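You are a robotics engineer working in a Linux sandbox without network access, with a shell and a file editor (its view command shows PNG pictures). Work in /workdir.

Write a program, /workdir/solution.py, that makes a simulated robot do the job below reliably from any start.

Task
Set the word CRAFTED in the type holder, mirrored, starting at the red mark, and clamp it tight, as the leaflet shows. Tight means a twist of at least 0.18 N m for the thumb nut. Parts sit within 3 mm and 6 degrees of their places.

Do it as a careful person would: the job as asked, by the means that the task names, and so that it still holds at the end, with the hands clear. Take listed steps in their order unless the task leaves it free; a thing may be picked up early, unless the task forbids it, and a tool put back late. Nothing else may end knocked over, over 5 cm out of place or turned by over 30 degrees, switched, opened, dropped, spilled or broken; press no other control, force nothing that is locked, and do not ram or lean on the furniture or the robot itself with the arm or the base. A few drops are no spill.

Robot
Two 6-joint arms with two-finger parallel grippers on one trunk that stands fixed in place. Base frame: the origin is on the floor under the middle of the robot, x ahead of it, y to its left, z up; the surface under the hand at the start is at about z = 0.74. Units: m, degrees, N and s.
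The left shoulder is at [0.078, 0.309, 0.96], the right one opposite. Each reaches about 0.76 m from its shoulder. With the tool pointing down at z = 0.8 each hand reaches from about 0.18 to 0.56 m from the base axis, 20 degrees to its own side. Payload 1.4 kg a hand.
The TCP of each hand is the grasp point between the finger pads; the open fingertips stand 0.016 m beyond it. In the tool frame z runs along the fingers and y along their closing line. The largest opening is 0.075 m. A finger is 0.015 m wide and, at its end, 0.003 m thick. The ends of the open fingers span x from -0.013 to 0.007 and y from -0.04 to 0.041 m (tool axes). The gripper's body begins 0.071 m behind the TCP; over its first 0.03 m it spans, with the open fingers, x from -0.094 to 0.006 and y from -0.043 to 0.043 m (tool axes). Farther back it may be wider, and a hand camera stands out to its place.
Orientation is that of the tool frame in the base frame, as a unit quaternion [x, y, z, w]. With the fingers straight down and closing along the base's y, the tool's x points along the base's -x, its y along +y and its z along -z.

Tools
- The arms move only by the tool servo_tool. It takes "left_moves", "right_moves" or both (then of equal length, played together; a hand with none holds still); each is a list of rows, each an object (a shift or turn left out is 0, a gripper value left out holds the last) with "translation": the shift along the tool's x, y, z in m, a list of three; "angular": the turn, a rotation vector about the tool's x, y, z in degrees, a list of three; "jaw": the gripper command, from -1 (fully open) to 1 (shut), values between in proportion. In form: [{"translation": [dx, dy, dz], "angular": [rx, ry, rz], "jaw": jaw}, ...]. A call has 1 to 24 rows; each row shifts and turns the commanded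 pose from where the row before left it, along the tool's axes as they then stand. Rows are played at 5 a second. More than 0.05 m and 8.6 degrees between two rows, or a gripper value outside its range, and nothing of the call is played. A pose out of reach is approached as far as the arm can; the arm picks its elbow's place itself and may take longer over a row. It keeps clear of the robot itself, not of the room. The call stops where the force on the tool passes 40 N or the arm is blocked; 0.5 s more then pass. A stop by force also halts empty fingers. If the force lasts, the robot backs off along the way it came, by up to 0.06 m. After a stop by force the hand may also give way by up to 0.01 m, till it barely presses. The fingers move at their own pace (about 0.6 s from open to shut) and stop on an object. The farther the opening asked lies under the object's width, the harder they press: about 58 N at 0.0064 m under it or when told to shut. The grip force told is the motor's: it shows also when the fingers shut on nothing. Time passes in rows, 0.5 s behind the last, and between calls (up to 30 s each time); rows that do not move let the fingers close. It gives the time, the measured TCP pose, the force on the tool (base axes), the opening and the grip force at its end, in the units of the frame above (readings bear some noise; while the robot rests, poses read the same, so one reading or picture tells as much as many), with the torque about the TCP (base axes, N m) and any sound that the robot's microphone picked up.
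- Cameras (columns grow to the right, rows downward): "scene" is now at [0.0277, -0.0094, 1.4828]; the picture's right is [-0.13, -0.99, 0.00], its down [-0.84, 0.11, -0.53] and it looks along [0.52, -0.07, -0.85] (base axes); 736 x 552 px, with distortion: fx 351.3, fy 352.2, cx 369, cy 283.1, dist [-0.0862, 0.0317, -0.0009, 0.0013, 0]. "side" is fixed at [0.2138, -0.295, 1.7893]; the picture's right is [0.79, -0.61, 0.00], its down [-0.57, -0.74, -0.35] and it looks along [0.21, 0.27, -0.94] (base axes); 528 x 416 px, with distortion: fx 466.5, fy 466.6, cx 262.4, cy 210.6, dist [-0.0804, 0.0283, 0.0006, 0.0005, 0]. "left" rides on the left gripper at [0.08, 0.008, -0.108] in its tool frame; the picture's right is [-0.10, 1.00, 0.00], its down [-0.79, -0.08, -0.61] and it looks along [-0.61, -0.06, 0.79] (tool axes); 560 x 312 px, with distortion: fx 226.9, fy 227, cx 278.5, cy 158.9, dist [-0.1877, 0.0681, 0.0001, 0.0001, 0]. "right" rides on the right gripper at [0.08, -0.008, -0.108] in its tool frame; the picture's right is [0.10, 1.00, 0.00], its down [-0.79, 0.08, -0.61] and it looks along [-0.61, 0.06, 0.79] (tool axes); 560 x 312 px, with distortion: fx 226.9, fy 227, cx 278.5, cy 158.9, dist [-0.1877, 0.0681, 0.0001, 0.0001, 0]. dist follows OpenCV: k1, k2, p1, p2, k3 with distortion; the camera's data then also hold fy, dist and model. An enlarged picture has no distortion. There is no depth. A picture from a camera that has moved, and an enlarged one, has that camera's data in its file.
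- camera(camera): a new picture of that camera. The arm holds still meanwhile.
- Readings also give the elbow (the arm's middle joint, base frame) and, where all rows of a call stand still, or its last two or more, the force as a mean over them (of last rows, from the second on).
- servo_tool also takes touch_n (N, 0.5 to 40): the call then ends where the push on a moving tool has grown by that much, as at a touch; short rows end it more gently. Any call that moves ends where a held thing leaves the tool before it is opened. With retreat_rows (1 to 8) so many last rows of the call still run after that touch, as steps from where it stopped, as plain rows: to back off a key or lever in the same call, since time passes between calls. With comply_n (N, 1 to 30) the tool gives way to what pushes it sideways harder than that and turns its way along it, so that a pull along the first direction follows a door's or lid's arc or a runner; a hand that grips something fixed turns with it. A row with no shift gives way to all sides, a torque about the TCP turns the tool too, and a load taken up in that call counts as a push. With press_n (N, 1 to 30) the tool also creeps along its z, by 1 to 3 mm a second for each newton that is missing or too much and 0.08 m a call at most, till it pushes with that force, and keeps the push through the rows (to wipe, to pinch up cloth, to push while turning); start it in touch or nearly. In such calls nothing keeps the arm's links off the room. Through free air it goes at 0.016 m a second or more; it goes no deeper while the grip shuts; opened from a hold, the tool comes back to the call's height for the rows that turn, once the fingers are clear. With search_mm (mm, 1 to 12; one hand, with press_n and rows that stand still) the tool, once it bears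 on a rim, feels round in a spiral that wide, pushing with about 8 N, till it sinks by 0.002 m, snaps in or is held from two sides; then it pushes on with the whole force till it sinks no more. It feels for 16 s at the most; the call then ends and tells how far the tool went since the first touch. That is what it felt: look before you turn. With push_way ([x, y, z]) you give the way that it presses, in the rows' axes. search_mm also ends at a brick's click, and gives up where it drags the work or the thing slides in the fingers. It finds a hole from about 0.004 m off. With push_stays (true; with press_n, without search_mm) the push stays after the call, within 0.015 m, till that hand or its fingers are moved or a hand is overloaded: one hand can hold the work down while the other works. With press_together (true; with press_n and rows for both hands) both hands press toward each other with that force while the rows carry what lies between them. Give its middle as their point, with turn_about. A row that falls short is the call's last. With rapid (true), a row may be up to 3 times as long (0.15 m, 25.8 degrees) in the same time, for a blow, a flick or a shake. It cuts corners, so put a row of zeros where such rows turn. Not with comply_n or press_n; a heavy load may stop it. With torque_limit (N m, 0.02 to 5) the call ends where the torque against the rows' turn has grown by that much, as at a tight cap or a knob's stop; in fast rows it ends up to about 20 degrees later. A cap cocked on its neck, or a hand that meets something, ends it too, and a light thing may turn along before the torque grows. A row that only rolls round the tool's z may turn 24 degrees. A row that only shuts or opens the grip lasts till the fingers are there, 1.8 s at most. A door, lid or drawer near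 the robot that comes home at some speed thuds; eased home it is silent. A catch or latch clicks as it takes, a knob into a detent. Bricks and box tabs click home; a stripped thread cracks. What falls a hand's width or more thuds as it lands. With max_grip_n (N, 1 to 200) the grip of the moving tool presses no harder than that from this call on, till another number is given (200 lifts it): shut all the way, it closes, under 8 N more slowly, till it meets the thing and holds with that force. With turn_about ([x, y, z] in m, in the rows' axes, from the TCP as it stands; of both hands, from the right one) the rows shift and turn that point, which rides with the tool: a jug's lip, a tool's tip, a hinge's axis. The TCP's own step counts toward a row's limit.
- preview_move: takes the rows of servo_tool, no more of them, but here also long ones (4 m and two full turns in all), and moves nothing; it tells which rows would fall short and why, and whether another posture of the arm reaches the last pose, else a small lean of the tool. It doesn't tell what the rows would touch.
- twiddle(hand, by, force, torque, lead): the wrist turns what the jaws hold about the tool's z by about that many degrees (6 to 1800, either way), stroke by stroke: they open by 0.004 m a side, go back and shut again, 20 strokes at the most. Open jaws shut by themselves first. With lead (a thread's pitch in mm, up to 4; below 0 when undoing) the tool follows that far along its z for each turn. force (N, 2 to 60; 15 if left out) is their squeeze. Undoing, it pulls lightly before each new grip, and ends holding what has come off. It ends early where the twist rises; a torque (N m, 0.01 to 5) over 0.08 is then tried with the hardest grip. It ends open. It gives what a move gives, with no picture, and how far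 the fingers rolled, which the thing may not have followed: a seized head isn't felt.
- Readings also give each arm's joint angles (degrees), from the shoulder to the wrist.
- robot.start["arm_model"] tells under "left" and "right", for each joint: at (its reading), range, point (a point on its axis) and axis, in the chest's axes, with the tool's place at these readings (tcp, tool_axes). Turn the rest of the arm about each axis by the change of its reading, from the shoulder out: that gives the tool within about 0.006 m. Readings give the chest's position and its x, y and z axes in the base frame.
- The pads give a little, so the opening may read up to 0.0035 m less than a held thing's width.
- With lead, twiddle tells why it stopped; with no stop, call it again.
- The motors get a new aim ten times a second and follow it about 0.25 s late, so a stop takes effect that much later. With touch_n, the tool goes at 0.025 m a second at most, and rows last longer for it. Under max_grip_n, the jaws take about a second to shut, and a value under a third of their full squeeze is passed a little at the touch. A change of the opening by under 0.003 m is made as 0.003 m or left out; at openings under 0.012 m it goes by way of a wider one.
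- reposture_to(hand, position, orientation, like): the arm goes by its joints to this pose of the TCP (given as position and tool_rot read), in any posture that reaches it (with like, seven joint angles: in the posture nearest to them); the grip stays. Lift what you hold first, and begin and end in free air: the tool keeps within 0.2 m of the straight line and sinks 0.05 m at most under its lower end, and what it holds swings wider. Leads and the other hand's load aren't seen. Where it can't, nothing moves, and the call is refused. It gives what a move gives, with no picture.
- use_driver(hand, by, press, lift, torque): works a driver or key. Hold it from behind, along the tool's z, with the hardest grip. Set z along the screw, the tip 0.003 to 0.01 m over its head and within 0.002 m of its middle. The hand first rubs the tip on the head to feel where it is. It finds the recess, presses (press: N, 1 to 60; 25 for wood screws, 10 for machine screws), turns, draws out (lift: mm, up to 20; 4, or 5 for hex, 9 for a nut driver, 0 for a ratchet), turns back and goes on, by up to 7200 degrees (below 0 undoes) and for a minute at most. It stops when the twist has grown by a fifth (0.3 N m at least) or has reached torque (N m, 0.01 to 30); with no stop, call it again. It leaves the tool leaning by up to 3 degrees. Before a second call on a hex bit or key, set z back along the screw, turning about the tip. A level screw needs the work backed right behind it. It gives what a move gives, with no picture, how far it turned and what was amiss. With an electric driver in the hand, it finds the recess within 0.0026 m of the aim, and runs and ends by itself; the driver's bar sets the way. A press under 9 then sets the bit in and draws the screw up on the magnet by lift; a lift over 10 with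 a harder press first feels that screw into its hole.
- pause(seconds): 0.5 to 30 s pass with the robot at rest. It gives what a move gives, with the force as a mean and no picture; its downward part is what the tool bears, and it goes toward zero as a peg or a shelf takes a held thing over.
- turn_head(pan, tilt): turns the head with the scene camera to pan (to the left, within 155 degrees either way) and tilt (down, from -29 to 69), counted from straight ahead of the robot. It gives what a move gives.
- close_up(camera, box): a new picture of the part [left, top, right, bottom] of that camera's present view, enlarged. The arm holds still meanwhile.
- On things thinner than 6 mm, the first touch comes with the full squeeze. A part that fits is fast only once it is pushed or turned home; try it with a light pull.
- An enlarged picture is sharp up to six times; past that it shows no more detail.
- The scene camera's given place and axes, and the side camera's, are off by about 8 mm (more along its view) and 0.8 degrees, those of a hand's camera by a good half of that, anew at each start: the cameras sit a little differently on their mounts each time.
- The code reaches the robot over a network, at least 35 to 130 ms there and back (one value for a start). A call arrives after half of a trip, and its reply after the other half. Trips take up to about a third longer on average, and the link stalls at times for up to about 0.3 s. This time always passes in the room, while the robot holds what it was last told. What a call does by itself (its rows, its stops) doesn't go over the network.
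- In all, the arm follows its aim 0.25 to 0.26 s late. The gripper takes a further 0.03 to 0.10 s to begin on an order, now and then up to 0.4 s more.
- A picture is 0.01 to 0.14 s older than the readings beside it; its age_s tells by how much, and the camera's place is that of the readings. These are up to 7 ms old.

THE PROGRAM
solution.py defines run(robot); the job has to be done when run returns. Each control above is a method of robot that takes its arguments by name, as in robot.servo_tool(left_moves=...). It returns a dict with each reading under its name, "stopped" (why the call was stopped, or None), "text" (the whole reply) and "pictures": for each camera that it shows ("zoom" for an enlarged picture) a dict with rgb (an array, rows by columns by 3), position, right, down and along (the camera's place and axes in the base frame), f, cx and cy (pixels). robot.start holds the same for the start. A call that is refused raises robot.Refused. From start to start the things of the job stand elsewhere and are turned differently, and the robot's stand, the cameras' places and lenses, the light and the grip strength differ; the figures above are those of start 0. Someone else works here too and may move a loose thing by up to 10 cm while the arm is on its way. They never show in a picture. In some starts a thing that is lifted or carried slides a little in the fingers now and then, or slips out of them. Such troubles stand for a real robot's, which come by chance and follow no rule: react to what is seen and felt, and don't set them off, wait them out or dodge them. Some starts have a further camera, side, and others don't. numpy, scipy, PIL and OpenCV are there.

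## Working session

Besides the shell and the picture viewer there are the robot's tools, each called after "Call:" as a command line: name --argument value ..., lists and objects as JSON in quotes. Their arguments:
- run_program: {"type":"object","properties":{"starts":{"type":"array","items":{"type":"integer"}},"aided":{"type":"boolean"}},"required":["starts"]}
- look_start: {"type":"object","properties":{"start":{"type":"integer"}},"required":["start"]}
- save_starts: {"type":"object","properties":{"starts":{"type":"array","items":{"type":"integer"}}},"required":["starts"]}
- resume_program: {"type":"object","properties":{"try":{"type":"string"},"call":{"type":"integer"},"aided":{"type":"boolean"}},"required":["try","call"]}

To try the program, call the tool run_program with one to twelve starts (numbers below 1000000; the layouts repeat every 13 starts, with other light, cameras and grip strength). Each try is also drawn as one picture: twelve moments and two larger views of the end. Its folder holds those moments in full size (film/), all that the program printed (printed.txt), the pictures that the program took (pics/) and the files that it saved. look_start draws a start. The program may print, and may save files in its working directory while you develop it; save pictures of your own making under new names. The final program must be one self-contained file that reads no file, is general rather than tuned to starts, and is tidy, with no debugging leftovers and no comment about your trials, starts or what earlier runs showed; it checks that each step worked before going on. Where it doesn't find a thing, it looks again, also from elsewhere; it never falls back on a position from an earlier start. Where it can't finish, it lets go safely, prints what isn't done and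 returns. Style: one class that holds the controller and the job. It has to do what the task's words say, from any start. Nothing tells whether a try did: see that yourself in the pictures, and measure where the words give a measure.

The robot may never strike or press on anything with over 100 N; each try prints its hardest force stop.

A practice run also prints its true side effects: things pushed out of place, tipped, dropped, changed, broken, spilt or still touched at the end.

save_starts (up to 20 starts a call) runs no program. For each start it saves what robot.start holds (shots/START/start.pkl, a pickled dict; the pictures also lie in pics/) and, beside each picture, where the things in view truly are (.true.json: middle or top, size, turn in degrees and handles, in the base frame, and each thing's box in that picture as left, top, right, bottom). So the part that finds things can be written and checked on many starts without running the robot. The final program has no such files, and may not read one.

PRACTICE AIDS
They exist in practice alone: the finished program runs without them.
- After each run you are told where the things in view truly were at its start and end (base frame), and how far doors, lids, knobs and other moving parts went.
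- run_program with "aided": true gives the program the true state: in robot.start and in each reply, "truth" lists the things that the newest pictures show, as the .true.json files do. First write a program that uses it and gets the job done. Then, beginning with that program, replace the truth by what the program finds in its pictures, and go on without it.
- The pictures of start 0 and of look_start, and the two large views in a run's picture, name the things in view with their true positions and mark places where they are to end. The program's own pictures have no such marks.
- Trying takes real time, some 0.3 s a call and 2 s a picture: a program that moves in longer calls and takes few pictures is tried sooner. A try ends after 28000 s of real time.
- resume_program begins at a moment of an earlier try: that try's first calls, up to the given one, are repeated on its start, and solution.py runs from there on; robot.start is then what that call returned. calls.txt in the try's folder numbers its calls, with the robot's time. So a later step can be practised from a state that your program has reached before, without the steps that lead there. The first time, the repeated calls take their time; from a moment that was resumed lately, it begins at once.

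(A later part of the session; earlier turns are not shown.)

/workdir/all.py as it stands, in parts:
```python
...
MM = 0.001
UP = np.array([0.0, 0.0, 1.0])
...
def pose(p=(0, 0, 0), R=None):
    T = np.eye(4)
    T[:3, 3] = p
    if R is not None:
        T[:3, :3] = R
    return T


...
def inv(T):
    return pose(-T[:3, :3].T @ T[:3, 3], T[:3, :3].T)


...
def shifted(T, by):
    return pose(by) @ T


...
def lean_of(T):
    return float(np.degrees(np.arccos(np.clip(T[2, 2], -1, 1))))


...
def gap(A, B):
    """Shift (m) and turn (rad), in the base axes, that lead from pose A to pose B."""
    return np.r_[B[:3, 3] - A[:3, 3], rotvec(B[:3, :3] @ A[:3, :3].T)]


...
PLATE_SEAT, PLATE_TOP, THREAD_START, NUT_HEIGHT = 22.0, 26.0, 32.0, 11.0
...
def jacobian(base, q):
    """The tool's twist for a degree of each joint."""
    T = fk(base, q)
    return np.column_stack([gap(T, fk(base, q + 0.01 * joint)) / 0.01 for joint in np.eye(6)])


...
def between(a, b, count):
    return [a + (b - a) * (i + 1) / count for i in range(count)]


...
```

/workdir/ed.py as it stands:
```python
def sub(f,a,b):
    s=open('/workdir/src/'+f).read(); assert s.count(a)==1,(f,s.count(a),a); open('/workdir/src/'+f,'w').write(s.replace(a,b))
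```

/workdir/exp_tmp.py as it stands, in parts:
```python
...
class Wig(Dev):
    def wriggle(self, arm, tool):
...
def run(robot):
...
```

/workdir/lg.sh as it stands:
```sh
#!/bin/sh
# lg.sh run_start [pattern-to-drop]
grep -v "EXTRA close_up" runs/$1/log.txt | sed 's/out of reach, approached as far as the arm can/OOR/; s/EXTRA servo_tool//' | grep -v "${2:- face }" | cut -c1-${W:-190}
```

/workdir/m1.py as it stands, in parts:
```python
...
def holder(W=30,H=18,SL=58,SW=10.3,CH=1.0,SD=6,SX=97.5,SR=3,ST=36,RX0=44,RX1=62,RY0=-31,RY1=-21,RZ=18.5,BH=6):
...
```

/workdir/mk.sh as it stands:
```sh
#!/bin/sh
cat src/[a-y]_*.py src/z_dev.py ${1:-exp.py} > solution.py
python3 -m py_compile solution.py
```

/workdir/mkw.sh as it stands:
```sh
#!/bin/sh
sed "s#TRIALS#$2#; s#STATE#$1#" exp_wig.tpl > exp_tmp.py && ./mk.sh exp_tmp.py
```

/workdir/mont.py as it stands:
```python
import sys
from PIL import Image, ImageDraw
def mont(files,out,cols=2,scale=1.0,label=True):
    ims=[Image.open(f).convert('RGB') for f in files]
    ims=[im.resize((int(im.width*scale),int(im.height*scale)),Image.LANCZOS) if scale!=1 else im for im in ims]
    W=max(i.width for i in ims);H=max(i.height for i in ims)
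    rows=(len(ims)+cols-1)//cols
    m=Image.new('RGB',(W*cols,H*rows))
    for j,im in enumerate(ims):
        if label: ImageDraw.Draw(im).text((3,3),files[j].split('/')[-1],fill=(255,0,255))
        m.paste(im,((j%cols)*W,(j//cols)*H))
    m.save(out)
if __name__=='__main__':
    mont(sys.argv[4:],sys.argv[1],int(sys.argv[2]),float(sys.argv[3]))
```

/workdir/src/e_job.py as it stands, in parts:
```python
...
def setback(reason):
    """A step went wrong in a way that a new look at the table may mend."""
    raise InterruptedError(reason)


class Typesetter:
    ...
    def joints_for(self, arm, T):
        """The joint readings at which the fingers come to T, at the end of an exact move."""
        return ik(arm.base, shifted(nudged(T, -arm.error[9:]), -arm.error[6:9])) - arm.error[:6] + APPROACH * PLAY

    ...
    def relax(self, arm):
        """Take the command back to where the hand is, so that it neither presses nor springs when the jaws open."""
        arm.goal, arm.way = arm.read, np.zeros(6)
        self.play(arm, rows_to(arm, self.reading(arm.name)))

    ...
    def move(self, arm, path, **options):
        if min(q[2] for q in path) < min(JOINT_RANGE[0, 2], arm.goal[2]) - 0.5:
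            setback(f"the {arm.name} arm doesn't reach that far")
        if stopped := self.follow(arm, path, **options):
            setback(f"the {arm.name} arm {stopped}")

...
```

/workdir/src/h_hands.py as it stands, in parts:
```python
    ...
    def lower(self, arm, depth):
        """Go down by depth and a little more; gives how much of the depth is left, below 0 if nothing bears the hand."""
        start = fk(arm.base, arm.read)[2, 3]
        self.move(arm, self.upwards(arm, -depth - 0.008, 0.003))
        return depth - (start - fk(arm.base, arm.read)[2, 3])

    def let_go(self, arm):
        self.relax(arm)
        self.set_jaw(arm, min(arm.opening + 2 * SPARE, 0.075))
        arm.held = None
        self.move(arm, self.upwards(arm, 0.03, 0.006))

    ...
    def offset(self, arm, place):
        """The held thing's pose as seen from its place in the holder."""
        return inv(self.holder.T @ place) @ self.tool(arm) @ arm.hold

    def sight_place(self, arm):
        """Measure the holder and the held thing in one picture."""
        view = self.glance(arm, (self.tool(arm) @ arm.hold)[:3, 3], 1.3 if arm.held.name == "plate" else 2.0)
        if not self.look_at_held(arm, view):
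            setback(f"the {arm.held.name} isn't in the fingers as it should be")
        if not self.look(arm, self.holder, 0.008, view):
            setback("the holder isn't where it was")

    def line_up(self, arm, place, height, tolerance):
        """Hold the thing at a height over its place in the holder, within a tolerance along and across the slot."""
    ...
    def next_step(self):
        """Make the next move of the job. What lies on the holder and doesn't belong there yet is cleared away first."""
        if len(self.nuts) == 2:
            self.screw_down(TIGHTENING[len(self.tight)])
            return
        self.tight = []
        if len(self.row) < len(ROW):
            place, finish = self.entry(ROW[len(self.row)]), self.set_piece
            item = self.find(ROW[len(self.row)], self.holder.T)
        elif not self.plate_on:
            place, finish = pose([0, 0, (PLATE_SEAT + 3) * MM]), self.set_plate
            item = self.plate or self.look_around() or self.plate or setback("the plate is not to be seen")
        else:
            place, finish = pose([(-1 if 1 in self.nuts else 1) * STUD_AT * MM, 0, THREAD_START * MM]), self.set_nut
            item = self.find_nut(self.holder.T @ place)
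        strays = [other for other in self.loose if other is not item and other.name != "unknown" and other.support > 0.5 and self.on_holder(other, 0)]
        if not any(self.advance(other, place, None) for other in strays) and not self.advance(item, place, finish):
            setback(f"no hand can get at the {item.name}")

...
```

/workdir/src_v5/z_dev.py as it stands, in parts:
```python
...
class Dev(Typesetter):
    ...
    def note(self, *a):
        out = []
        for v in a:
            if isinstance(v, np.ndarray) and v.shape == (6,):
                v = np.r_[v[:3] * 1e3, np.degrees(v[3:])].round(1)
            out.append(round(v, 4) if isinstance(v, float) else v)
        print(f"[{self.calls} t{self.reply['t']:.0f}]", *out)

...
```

```bash
cd /workdir; W=200 ./lg.sh 048_start45 line_up
```

```text
[5 t930] plate 0.228 0.83 0.754 0.1
[6 t930] survey 6 []
[6 t930] advance plate upright right direct [-2.0, 71.0, 41.0, 69.0, -19.0, 88.0]
[11 t943] take plate [-2.7  0.5 -2.6]
[16 t958] take plate [ 1.9 -0.5  1. ]
[31 t999] TRIAL 0 [-1.7  0.3 16.3 -0.2  0.1  0.2]
[33 t1002]   first [-0.9 -0.8  3.7 -0.9  0.2 -0.1] [-6.3, -1.9, 2.7]
[34 t1004]     at [ 3300.   8600.  -4800.     68.8   -28.6     0. ] [6.8, 2.6, -3.1]
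[35 t1006]     at [  500.   8300.  -4500.    -17.2   -40.1    -5.7] [5.3, 3.1, -3.4]
[36 t1007]     at [  500.   7600.  -3500.     28.6   -57.3   -11.5] [7.1, 3.7, -2.9]
[37 t1009]     at [  100.   6900.  -1500.   -108.9   -34.4    -5.7] [10.1, 4.2, -1.5]
[38 t1010]     at [  200.   7300.  -1800.    -45.8   -45.8   -11.5] [8.5, 4.1, -2.6]
[39 t1011]     at [  100.   7200.  -1900.   -103.1   -34.4    -5.7] [0.9, 0.6, -2.6]
[40 t1013]     at [  200.   7300.  -2400.    -28.6   -45.8   -11.5] [7.1, 4.7, -4.1]
[41 t1014]     at [ -100.   6700.  -1800.    -85.9   -34.4    -5.7] [3.2, 3.6, -2.9]
[42 t1015]     at [ -200.   7000.  -2200.    -17.2   -28.6   -11.5] [4.7, 3.3, -3.5]
[43 t1017]     at [ -400.   6800.  -2200.    -74.5   -34.4    -5.7] [0.1, 3.3, -2.9]
[44 t1018]     at [ -300.   7300.  -3100.     11.5   -28.6   -11.5] [6.5, 4.0, -3.3]
[45 t1020]     at [2800.  5500.  -600.  -108.9  -40.1   -5.7] [3.0, 1.6, -2.9]
[46 t1020]   wriggled [-0.7 -0.1  4.9 -0.4 -0.1  0.3] [3.0, 1.6, -2.9]
[51 t1033] TRIAL 1 [ 0.8  1.1 16.4  0.3  0.1 -0.1]
[53 t1035]   first [-0.3  2.3 14.   0.2  0.4 -0.3] [0.4, 0.2, 3.3]
[54 t1038]     at [ 3000.  -1900.  -3200.    297.9    80.2    11.5] [4.1, 0.1, -1.7]
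[55 t1040]     at [  200.  -2000.  -2000.    -97.4    74.5    11.5] [6.5, 2.5, -0.4]
[56 t1041]     at [  100.  -2600.  -1100.    217.7    68.8    11.5] [3.3, 1.6, -2.1]
[57 t1042]     at [ -100.  -2400.  -1700.    -97.4    74.5     5.7] [2.5, 1.6, -1.0]
[58 t1044]     at [ -700.  -2800.   -800.    229.2    91.7     5.7] [-0.6, 0.5, -1.7]
[59 t1045]     at [ -500.  -3100.   -700.   -108.9    74.5    11.5] [3.7, 1.4, -2.0]
[60 t1047]     at [ -800.  -2500.  -1500.    246.4    91.7     5.7] [3.3, 1.6, -1.1]
[61 t1048]     at [-1500.  -2900.   -900.     -5.7    91.7     5.7] [0.6, 0.5, -2.0]
[62 t1050]     at [-1700.  -1800.  -2200.    280.7    85.9     5.7] [-2.0, 0.6, -2.7]
[63 t1051]     at [-2100.  -2800.  -1200.    -57.3    91.7     5.7] [3.8, 2.8, -0.2]
[64 t1052]     at [-2700.  -1500.  -3000.    332.3    80.2     5.7] [-0.5, 0.7, -1.8]
[65 t1054]     at [ 1100.  -2400.  -1900.    120.3    80.2    11.5] [2.2, 0.2, -1.5]
[66 t1054]   wriggled [ 0.7 -0.3 13.7 -0.4  0.4 -0. ] [2.2, 0.2, -1.5]
[67 t1056]     at [ 3600.  -2500.  -1300.    189.1   -28.6     5.7] [4.9, 2.0, -2.4]
[68 t1058]     at [  700.  -3100.   -100.   -103.1   -40.1     5.7] [4.1, 2.2, -0.9]
[69 t1059]     at [  300.  -1500.  -1300.    257.8   -45.8     5.7] [1.3, 0.9, -2.1]
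[70 t1061]     at [  300.   -900.  -2400.    -22.9   -51.6     5.7] [2.2, 1.4, -2.2]
[71 t1062]     at [  400.  -3400.   1400.    177.6   -57.3     5.7] [2.8, 1.3, -1.8]
[72 t1063]     at [  500.  -3000.    500.   -120.3   -80.2    11.5] [4.7, 2.1, -0.9]
[73 t1065]     at [ -200.  -3400.   1100.    131.8   -63.      5.7] [5.1, 2.5, -2.3]
[74 t1066]     at [-1000.  -2300.   -200.    -74.5   -68.8    11.5] [2.7, 2.5, -1.2]
[75 t1068]     at [-1100.  -2600.   -200.    252.1   -63.      5.7] [2.5, 1.2, -1.7]
[76 t1069]     at [-1100.  -2600.      0.    -45.8   -74.5    11.5] [-1.2, -0.2, -1.3]
[77 t1070]     at [-2200.  -2700.   -200.    217.7   -68.8     5.7] [3.1, 2.1, -1.7]
[78 t1072]     at [  500.  -1800.  -1600.    212.    -51.6     5.7] [-2.6, -0.9, -1.1]
[79 t1072]   wriggled [ 2.6 -0.7 13.2 -0.3 -0.5 -0.5] [-2.6, -0.9, -1.1]
[85 t1086] TRIAL 2 [-1.1 -0.7 14.2 -0.2 -0.1  0. ]
[87 t1089]   first [-1.2  0.2 10.   0.4  0.  -0. ] [0.3, 0.4, 1.8]
[90 t1101]   wriggled [-0.6 -0.   5.9 -1.   0.3  0.1] [-9.1, -4.0, 0.2]
[104 t1143] TRIAL 3 [ 0.2  0.3 14.2 -0.4 -0.   0.2]
[106 t1146]   first [ 0.  -0.3 10.1 -0.6  0.  -0.1] [-3.4, -0.9, 1.2]
[109 t1158]   wriggled [-1.  -0.2  7.4 -0.4  0.6 -0.3] [-0.7, -0.7, -1.4]
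[114 t1171] TRIAL 4 [-0.7  0.  14.9 -0.2 -0.1 -0. ]
[116 t1174]   first [-1.5  2.4 14.6  0.5  0.  -0.1] [-6.3, -1.6, 3.5]
[119 t1186]   wriggled [-1.8  2.7 14.3  0.1  0.2 -0.6] [-9.2, -4.6, 3.8]
[122 t1198]   wriggled [ 1.1 -0.5 11.4 -0.2 -0.1  0.1] [1.5, -0.3, -1.6]
[130 t1220] TRIAL 5 [ 0.5 -0.3 15.  -0.1  0.1  0.1]
[132 t1223]   first [ 0.1  0.5 10.2 -0.2 -0.   0. ] [-2.9, 1.6, 2.3]
[135 t1235]   wriggled [-0.2 -0.2  8.8  0.1  0.1 -0.1] [3.4, 1.4, -2.4]
[140 t1248] TRIAL 6 [-1.4  0.7 17.   0.3  0.4 -0.1]
[142 t1251]   first [-1.  -0.4  3.7 -0.8 -0.4 -0.1] [-6.1, -2.6, 1.9]
[145 t1263]   wriggled [-1.  -0.4  4.9 -0.7  0.2  0. ] [6.6, 2.5, -1.9]
[153 t1287] TRIAL 7 [-1.4 -1.1 16.8  0.1 -0.   0.2]
[155 t1290]   first [-2.2  1.  11.3  0.6  0.   0.1] [-5.4, -2.1, 2.9]
[158 t1302]   wriggled [-1.  -0.3  4.1 -0.2  0.6 -0.2] [-0.5, -0.7, 2.3]
[160 t1305] end c(51,1,25) r(36,0,25) a(20,1,25) f(5,1,25) t(-8,1,25) e(-21,1,25) d(-36,2,25) spacer(-50,1,23) plate(1,1,32)
```

```bash
cd /workdir; python3 - <<'EOF'
s = open('exp_wig.tpl').read()
a = s.index("    def wriggle"); b = s.index("def run(")
s = s[:a] + '''    def wriggle(self, arm, tool):
        q = self.joints_for(arm, tool)
        lever = np.linalg.norm(jacobian(arm.base, q)[:3], axis=0)
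        corners = [np.array([x, 10, 0, 4.5 * (-1) ** k, 0, 0]) for k, x in enumerate(np.linspace(3, -3, 11))] + [np.array([0, 10, 0, 0, 0, 0])]
        steps = [q + np.r_[b[0], p[1:]] * MM / lever for a, b in zip([corners[-1]] + corners, corners) for p in between(a, b, 4)]
        self.move(arm, steps)

    def set_plate(self, arm, place):
        self.line_up(arm, place, 0.0195, (0.002, 0.002))
        rng = np.random.default_rng(1)
        for trial in range(TRIALS):
            aim = place @ pose([rng.choice([-0.0015, 0.0007]), rng.choice([-0.0007, 0.0007]), 0])
            self.line_up(arm, aim, 0.0145, (0.0015, 0.0015))
            self.note("TRIAL", trial, gap(pose(), self.offset(arm, place)))
            for n in range(2):
                if n == 0 or self.offset(arm, place)[2, 3] > 0.0085:
                    self.wriggle(arm, self.holder.T @ place @ pose([-0.0004, 0, 0.011]) @ inv(arm.hold))
                    self.sight_place(arm)
                    self.note("  wriggled", gap(pose(), self.offset(arm, place)), self.reply[arm.name + "_ft_force"])
            if self.offset(arm, place)[2, 3] < 0.0085:
                left = self.lower(arm, self.offset(arm, place)[2, 3])
                self.sight_place(arm)
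                self.note("  lowered", left, gap(pose(), self.offset(arm, place)), self.reply[arm.name + "_ft_force"])
            self.relax(arm)
        raise Done


''' + s[b:]
open('exp_wig.tpl','w').write(s)
EOF
./mkw.sh 045_start45/s455.pkl 10
```

```text
(no output)
```

Call:
resume_program --try "045_start45" --call 455 --aided true

```text
start 45: the program ran to its end; ended at 1307 s after 133 calls; force stops 0; side effects: type holder is still touched; type plate is still touched; picture: runs/049_start45/film.png
truly, at the start (base frame, m): type holder middle [0.519, -0.082, 0.758], turned -92.0 degrees; brass letter c middle [0.563, 0.3, 0.761], turned 112.0 degrees; brass letter r middle [0.661, 0.253, 0.755], turned -94.0 degrees; brass letter a middle [0.474, 0.161, 0.761], turned 75.0 degrees; brass letter f middle [0.66, 0.039, 0.755], turned -86.0 degrees; brass letter t middle [0.514, 0.072, 0.747], turned -155.0 degrees; brass letter e middle [0.475, 0.239, 0.761], turned -8.0 degrees; brass letter d middle [0.727, 0.156, 0.755], turned 89.0 degrees; blank spacer middle [0.647, -0.258, 0.752], turned -128.0 degrees; clamp plate middle [0.575, -0.335, 0.756], turned -90.0 degrees; thumb nut middle [0.505, -0.33, 0.751], turned 90.0 degrees; thumb nut middle [0.448, -0.133, 0.745], turned 18.0 degrees; yellow duster middle [0.541, 0.434, 0.75], its own corners [[0.682, 0.357, 0.741], [0.617, 0.542, 0.741], [0.438, 0.536, 0.743], [0.431, 0.359, 0.741]], 58% lying open; clamp plate board middle [0.54, -0.335, 0.747], turned -90.0 degrees; brass letter p middle [0.493, 0.195, 0.761], turned 93.0 degrees; brass letter g middle [0.546, 0.199, 0.761], turned -90.0 degrees
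truly, at the end (base frame, m): type holder middle [0.519, -0.082, 0.758], turned -92.0 degrees; brass letter c middle [0.518, -0.133, 0.765], turned -92.0 degrees; brass letter r middle [0.519, -0.118, 0.765], turned -92.0 degrees; brass letter a middle [0.519, -0.102, 0.765], turned -92.0 degrees; brass letter f middle [0.52, -0.087, 0.765], turned -92.0 degrees; brass letter t middle [0.521, -0.074, 0.765], turned -92.0 degrees; brass letter e middle [0.521, -0.061, 0.765], turned -92.0 degrees; brass letter d middle [0.522, -0.046, 0.765], turned -92.0 degrees; blank spacer middle [0.522, -0.032, 0.763], turned -93.0 degrees; clamp plate middle [0.52, -0.083, 0.772], turned 88.0 degrees; thumb nut middle [0.505, -0.33, 0.751], turned 90.0 degrees; thumb nut middle [0.448, -0.133, 0.745], turned 18.0 degrees; clamp plate board middle [0.54, -0.335, 0.747], turned -90.0 degrees; brass letter p middle [0.494, 0.195, 0.761], turned 93.0 degrees; type holder leaflet middle [0.809, -0.096, 0.873], turned -91.0 degrees; brass letter g middle [0.546, 0.199, 0.761], turned -90.0 degrees
cpu 51; setbacks 0:  []
```

```bash
cd /workdir; W=200 ./lg.sh 049_start45 line_up
```

```text
[5 t930] plate 0.228 0.83 0.754 0.1
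[6 t930] survey 6 []
[6 t930] advance plate upright right direct [-2.0, 71.0, 41.0, 69.0, -19.0, 88.0]
[12 t946] take plate [-2.8 -0.3  0.4]
[19 t969] take plate [-0.2 -0.5 -1. ]
[37 t1021] TRIAL 0 [-1.   0.9 15.1 -0.1  0.1  0.2]
[40 t1033]   wriggled [-0.5 -0.5  3.3 -1.1 -0.2 -0.1] [3.1, 1.2, 6.1]
[42 t1036]   lowered 0.0028 [-0.6 -0.4  3.3 -1.2 -0.2 -0.1] [-3.4, -2.5, 8.8]
[46 t1045] TRIAL 1 [ 1.2  1.1 16.5  0.5 -0.1 -0. ]
[49 t1057]   wriggled [-0.9  0.1  3.6 -0.9  0.4 -0.4] [-1.3, -1.9, 2.7]
[51 t1060]   lowered 0.003 [-1.   0.1  3.5 -0.8  0.4 -0.4] [-8.8, -4.7, 6.1]
[54 t1066] TRIAL 2 [-1.3  0.2 15.2 -0.   0.3 -0.1]
[57 t1078]   wriggled [-0.9 -0.6  3.7 -0.7  0.2  0. ] [-3.8, -2.5, 3.9]
[59 t1081]   lowered 0.0033 [-0.9 -0.6  3.7 -0.6  0.3  0. ] [-4.0, -1.4, 6.8]
[63 t1091] TRIAL 3 [ 1.3  1.4 15.   0.2  0.4  0.3]
[66 t1103]   wriggled [ 1.6  1.  11.  -0.1 -0.2 -0.3] [-6.7, -4.0, 5.2]
[69 t1115]   wriggled [-0.7  0.4  8.7 -0.4  0.9 -0.1] [-4.3, -4.0, 2.0]
[72 t1121] TRIAL 4 [-1.5 -1.  12.8 -0.3 -0.  -0.1]
[75 t1133]   wriggled [-0.3 -0.7  3.4 -0.7 -0.3  0.1] [-6.6, -2.4, 3.7]
[77 t1136]   lowered 0.003 [-0.4 -0.6  3.4 -0.8 -0.3  0.1] [-2.7, -0.8, 7.3]
[84 t1155] TRIAL 5 [ 1.1 -1.1 15.  -0.3 -0.   0.1]
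[87 t1167]   wriggled [-0.2 -0.   3.6 -0.6  0.3 -0.3] [-0.6, -0.4, 4.9]
[89 t1170]   lowered 0.0031 [-0.2 -0.1  3.6 -0.6  0.3 -0.3] [-0.8, -1.8, 7.2]
[93 t1179] TRIAL 6 [-0.3  2.1 15.8  0.3  0.2 -0. ]
[96 t1191]   wriggled [-0.6  3.1 14.5  0.4  0.1 -0.5] [-2.4, -1.5, 6.6]
[99 t1203]   wriggled [-0.9  3.3 14.5  0.4  0.1  0.1] [-5.0, -2.5, 4.5]
[104 t1216] TRIAL 7 [-2.1 -2.  14.6 -0.2 -0.1  0. ]
[107 t1228]   wriggled [-2.2 -1.7 11.3 -0.3  0.1  0. ] [-4.5, -1.4, 5.0]
[110 t1240]   wriggled [-2.4  1.  10.9  0.2 -0.1 -0.2] [-8.5, -4.3, 3.9]
[113 t1246] TRIAL 8 [ 1.2  0.3 12.6 -0.4 -0.2 -0.1]
[116 t1258]   wriggled [ 1.6  0.5 10.8 -0.4  0.  -0.6] [3.9, -0.2, 6.9]
[119 t1270]   wriggled [ 1.   0.9 10.6 -0.1  0.1 -0. ] [-1.1, -0.4, 5.3]
[126 t1289] TRIAL 9 [-2.5  0.4 16.7  0.2  0.3  0.3]
[129 t1301]   wriggled [-0.4 -0.8  4.  -0.9 -0.1 -0. ] [-2.0, -1.6, 3.8]
[131 t1304]   lowered 0.0035 [-0.5 -0.8  4.  -1.  -0.1 -0.1] [-1.6, -1.4, 7.1]
[133 t1307] end c(51,1,25) r(36,1,25) a(20,1,25) f(5,1,25) t(-8,2,25) e(-21,1,25) d(-36,2,25) spacer(-50,1,23) plate(1,1,32)
```

```bash
cd /workdir; ls runs/045_start47/v04[6-9]* runs/045_start47/v05[0-2]*; sed -n 466,490p runs/045_start47/calls.txt | cut -c1-160; W=220 ./lg.sh 045_start47 | sed -n 94,104p
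```

```text
runs/045_start47/v0462_held_plate.jpg
runs/045_start47/v0462_look_holder.jpg
runs/045_start47/v0465_held_plate.jpg
runs/045_start47/v0465_look_holder.jpg
runs/045_start47/v0468_held_plate.jpg
runs/045_start47/v0468_look_holder.jpg
runs/045_start47/v0470_held_plate.jpg
runs/045_start47/v0470_look_holder.jpg
runs/045_start47/v0483_survey.jpg
runs/045_start47/v0510_look_plate.jpg
runs/045_start47/v0512_look_plate.jpg
runs/045_start47/v0514_look_plate.jpg
runs/045_start47/v0523_survey.jpg
runs/045_start47/v0525_survey.jpg
runs/045_start47/v0527_survey.jpg
runs/045_start47/v0529_survey.jpg
466 1023.1 s servo_tool
467 1026.7 s servo_tool
468 1026.7 s close_up
469 1030.0 s servo_tool
470 1030.0 s close_up
471 1032.0 s servo_tool
472 1035.9 s servo_tool
473 1039.5 s servo_tool
474 1043.0 s servo_tool
475 1046.3 s servo_tool
476 1047.1 s servo_tool
477 1049.2 s servo_tool
478 1051.0 s servo_tool
479 1055.5 s servo_tool
480 1056.2 s reposture_to
481 1056.2 s close_up
482 1056.4 s close_up
483 1056.8 s close_up
484 1080.9 s servo_tool
485 1084.5 s servo_tool
486 1084.5 s close_up
487 1084.6 s close_up
488 1090.0 s servo_tool
489 1093.6 s servo_tool
490 1093.7 s close_up
[468 t1027] line_up plate [ 0.2 -0.3 15.7 -0.3  0.1  0.2]
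[470 t1030] lowered 0.0085 [-0.8  1.   9.9 -5.4 -0.7  0.4]
[475 t1046] STOP servo_tool stopped in row 12 (right hand): the held thing left the tool; the commanded pose is now the measured one
Looking again, as the right arm stopped in row 12 (right hand): the held thing left the tool; the commanded pose is now the measured one.
[483 t1056] plate 0.218 0.49 0.781 2.1
[483 t1056] survey 6 [('unknown', 'u', 0.0)]
[487 t1084] plate 0.178 0.65 0.778 1.4
[505 t1122] advance plate upright left direct [-25.0, 63.0, 52.0, 49.0, -30.0, 64.0]
[510 t1134] look l plate ok 0.54 270 item [ 0.2 -1.9 -6.9  2.1  3.7 -1.2] tool [ 1.3  2.3  4.3 -0.2 -0.4  0.4]
[512 t1139] look l plate ok 0.48 312 item [ 0.5  0.8 -0.1  0.4 -1.6 -0.1] tool [-0.6 -0.7 -0.1 -0.   0.1 -0. ]
[512 t1139] take plate [-1.8 -1.5 -0.4]
```

```bash
cd /workdir; cat src/c_find.py
```

```text
# ---------------------------------------------------------------- finding things in the head's pictures

PATCH = 0.5 * MM
FACE_ANGLES = np.arange(0, 360, 6)
STANCES = {"upright": np.eye(3), "side": turn("y", 90), "front": turn("y", 98) @ turn("z", 90), "head": turn("y", 180)}
LYING = ("side", "front")


def thing(name, form, T, stance="upright", doubt=spread_of([0.0015, 0.0015, 0.0007], [0.2, 0.2, 2.5]), support=0.0):
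    """Something in the room.

    doubt is the covariance of its pose, tried lists the names that were found not to fit it, and the fingertips stay above floor.
    """
    return Record(identity=object(), name=name, form=form, T=T, stance=stance, doubt=doubt, support=support, sure=False, tried=[], floor=FLOORS[0])


def kinds_of(name):
    """The ways in which a thing may rest, as (name, shape, stance). A letter that doesn't stand is just a brass piece of its width."""
    if name == "nut":
        return [(name, nut_shape(), stance) for stance in ("upright", "side")]
    fallen = ("brass", piece_shape("brass", WIDTHS[name])) if name in GLYPHS else (name, piece_shape(name))
    return [(name, piece_shape(name), "upright")] + [(*fallen, stance) for stance in (*LYING, "head")]


def block(name, outline, height, slant=(0, 0)):
    """An obstacle over an outline on the table (m); its top may be shifted by slant."""
    corners = [(*(p + np.multiply(k, slant)), TABLE + k * height) for p in outline for k in (0, 1)]
    corners = np.array(corners) / MM
    return thing(name, Record(hulls=[planes_of(corners)], tones=[0], corners=corners * MM), pose())


def middle_of(item):
    corners = item.form.corners
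    return apply(item.T, (corners.min(0) + corners.max(0)) / 2)


def resting(form, stance, place, yaw):
    """The pose of a shape that rests with its middle over a place on the ground."""
    R = turn("z", yaw) @ stance
    middle = R @ (form.corners.min(0) + form.corners.max(0)) / 2
    return pose([place[0] - middle[0], place[1] - middle[1], place[2] - (form.corners @ R[2]).min()], R)


def materials(view, cloth):
    """Masks of what the picture shows, told by each pixel's colour beside that of the table's cloth."""
    level = np.log(cv2.GaussianBlur(view.rgb, (0, 0), 0.7) + 4) - np.log(cloth + 4)
    warm, cold = level[..., 0] - level[..., 1], level[..., 2] - level[..., 1]
    red = (warm > 0.65) & (cold > -0.35)
    return Record(green=(warm < 0.09) & (np.abs(cold) < 0.09), red=red, brass=(cold < -0.42) & ~red,
                  wood=(warm > 0.2) & (cold < -0.04) & (cold > -0.42) & ~red,
                  grey=(warm + cold > 0.15) & (cold > 0.03) & ~red, light=level[..., 1])


def morph(mask, operation, size):
    return cv2.morphologyEx(mask.astype(np.uint8), operation, cv2.getStructuringElement(cv2.MORPH_ELLIPSE, (size, size))) > 0


def blobs(mask, least=1):
    """The pixel lists of a mask's connected parts, the largest first."""
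    count, labels, stats, _ = cv2.connectedComponentsWithStats(mask.astype(np.uint8))
    order = sorted(range(1, count), key=lambda k: -stats[k, 4])
    return [np.argwhere(labels == k)[:, ::-1].astype(float) for k in order if stats[k, 4] >= least]


def filled(view, pixels, margin=0):
    """The mask of the convex hull of some pixels, widened by margin."""
    mask = np.zeros(view.rgb.shape[:2], np.uint8)
    cv2.fillConvexPoly(mask, cv2.convexHull(np.round(np.clip(pixels, -9000, 9000)).astype(np.int32)), 1)
    return morph(mask, cv2.MORPH_DILATE, 2 * margin + 1)


def silhouette(view, item, margin=0):
    return filled(view, project(view, apply(item.T, item.form.corners)), margin)


def oblong(view, pixels, z):
    """Middle, direction of the long side, length and corners of the rectangle around pixels at height z."""
    rectangle = cv2.minAreaRect((on_plane(view, pixels, z)[:, :2] / MM).astype(np.float32))
    middle, (a, b), angle = rectangle
    return Record(middle=np.array(middle) * MM, yaw=angle + 90 * (b > a), length=max(a, b) * MM, width=min(a, b) * MM,
                  corners=cv2.boxPoints(rectangle).astype(float) * MM)


def fit(view, form, T, spread, covers=(), reach=0.0, reaches=(5, 4, 3, 2, 2)):
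    """Fit one shape to one picture, after a search within reach (m) if one is given."""
    start = best_shift(view, form, T, covers, reach)[1] if reach else T
    return refine([(view, [(form, pose())])], start, T, spread, covers, reaches)


def slopes(image):
    return np.stack([cv2.Sobel(image, cv2.CV_32F, *order, scale=0.125) for order in ((1, 0), (0, 1))])


@cache
def face_patterns():
    """The brightness slopes of each letter's face at each angle, as rows of unit length."""
    rows = []
    for outlines in GLYPHS.values():
        for angle in FACE_ANGLES:
            mask = np.zeros((160, 160), np.uint8)
            corners = [np.array(outline) * MM @ turn("z", angle)[:2, :2].T * 4 / PATCH + 79.5 for outline in outlines]
            cv2.fillPoly(mask, [np.round(16 * c).astype(np.int32) for c in corners], 255, shift=4)
            face = cv2.resize(mask, (40, 40), interpolation=cv2.INTER_AREA).astype(np.float32)
            rows.append(unit(slopes(cv2.GaussianBlur(face, (0, 0), 0.8)).ravel()))
    return np.array(rows, np.float32)


def read_face(view, place, z, reach, expected=None):
    """The letter that best matches a face at height z within reach of a place, with its score, middle and yaw."""
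    n = int(reach / PATCH)
    steps = (np.arange(-n - 20, n + 20) + 0.5) * PATCH
    x, y = np.meshgrid(place[0] + steps, place[1] + steps)
    soft = sample(view.soft, project(view, np.stack([x, y, np.full_like(x, z)], -1)))
    slope = slopes(soft[..., 1] - 0.3 * soft[..., 2])
    slope /= np.sqrt((slope ** 2).sum(0) + 0.25 ** 2)
    windows = sliding_window_view(slope, (2, 40, 40)).reshape((2 * n + 1) ** 2, -1)
    scores = (face_patterns() @ windows.T).reshape(len(GLYPHS), len(FACE_ANGLES), 2 * n + 1, 2 * n + 1) / 20
    name, score = max(zip(GLYPHS, scores), key=lambda pair: pair[1].max() + 0.05 * (pair[0] == expected))
    angle, row, column = np.unravel_index(score.argmax(), score.shape)
    return Record(name=name, score=float(score.max()), yaw=FACE_ANGLES[angle], place=np.array(place[:2]) + (np.array([column, row]) - n) * PATCH)


def locate(view, form, T, spread, covers, reach, axis=UP):
    """The best fit of a shape near pose T; where the first try is poor, it is tried turned about an axis, nearer and farther."""
    size = np.ptp(form.corners, axis=0).max()
    swing, depth = min(np.degrees(0.006 / size), 10), unit(T[:3, 3] - view.T[:3, 3]) * reach / 3
    best = None
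    for angle, nearer in ((0, 0), (1, 0), (-1, 0), (0, 1), (0, -1), (2, 0), (-2, 0), (1, 1), (-1, 1), (1, -1), (-1, -1)):
        start = nudged(T, np.r_[depth * nearer, np.radians(swing * angle) * np.asarray(axis)])
        start = best_shift(view, form, start, covers, reach)[1]
        found = refine([(view, [(form, pose())])], start, T, spread, covers, (9, 8, 6, 5, 4, 3, 2, 2))
        if best is None or found.support > best.support:
            best = found
        if best.support > 0.66:
            break
    return best


def cloth_colour(view):
    """The colour of the table's cloth: the median of the greenest pixels."""
    rgb = cv2.GaussianBlur(view.rgb, (0, 0), 2)[::3, ::3].reshape(-1, 3)
    green = np.log((rgb[:, 1] + 4) ** 2 / (rgb[:, 0] + 4) ** 1.5 / (rgb[:, 2] + 4) ** 0.5)
    tint = np.log(rgb[:, 2] + 4) - np.log(rgb[:, 1] + 4)
    chosen = green > np.quantile(green, 0.85) - 0.04
    return np.median(rgb[chosen & (np.abs(tint - np.median(tint[chosen])) < 0.1)], 0)


def sight_of(view, closer):
    """A wide view sorted into materials, with the part that shows the table; closer takes a close view of a point."""
    seen = materials(view, cloth_colour(view))
    table = morph(filled(view, blobs(morph(seen.green, cv2.MORPH_OPEN, 5))[0]), cv2.MORPH_ERODE, 9)
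    table &= on_plane(view, np.indices(table.shape)[::-1].transpose(1, 2, 0), TABLE)[..., 0] > 0.25
    return Record(view=view, materials=seen, table=table, closer=closer, close_views=[])


def dark_bars(sight, known, sheen):
    """Rectangles around the long dark things, leaving out the known ones. Grey may be lighter by sheen."""
    seen = sight.materials
    dark = ~seen.green & ~seen.brass & (seen.light < sheen * seen.grey - 0.12) & sight.table
    for item in known:
        dark &= ~silhouette(sight.view, item, 3)
    bars = [oblong(sight.view, pixels, TABLE + 0.016) for pixels in blobs(morph(dark, cv2.MORPH_OPEN, 3), 150)]
    return [bar for bar in bars if 0.06 < bar.length < 0.3]


def holder_guesses(sight, marks):
    """For each red mark, the pose round it at which the holder best covers what is iron and leaves the cloth beside it free."""
    seen, guesses = sight.materials, []
    iron = (seen.grey | seen.red | ~seen.green & (seen.light < -0.12)).astype(np.float32)
    top, beside = (np.array([(x, y, HOLDER_TOP) for x in range(-110, 111, 10) for y in ys]) * MM for ys in ((-20, 0, 20), (-58, 44)))
    for point in marks:
        poses = np.array([flat([*point[:2], TABLE], yaw) @ pose(-RED_MARK) for yaw in range(0, 360, 2)])
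        covered, around = (sample(iron, project(sight.view, placed(poses, points))).mean(1) for points in (top, beside))
        merit = gaussian_filter1d(covered - around, 1.5, mode="wrap")
        if merit.max() > 0.35:
            guesses.append((merit.max(), poses[merit.argmax()]))
    return [T for _, T in sorted(guesses, key=lambda guess: -guess[0])]


def close_view(sight, point):
    """A close view that shows the point well inside; a new one is only taken if none does."""
    for view in sight.close_views:
        if inside(view, project(view, point), 0.035 * view.f / np.linalg.norm(point - view.T[:3, 3])):
            return view
    sight.close_views.append(sight.closer(point))
    return sight.close_views[-1]


def differences(before, view):
    """Where a view differs from an earlier one of the same camera pose."""
    if before is None:
        return np.ones(view.rgb.shape[:2], bool)
    change = cv2.GaussianBlur(np.log(view.rgb + 12) - np.log(before.rgb + 12), (0, 0), 1.0)
    return np.abs(change - np.median(change, (0, 1))).max(2) > 0.11
```

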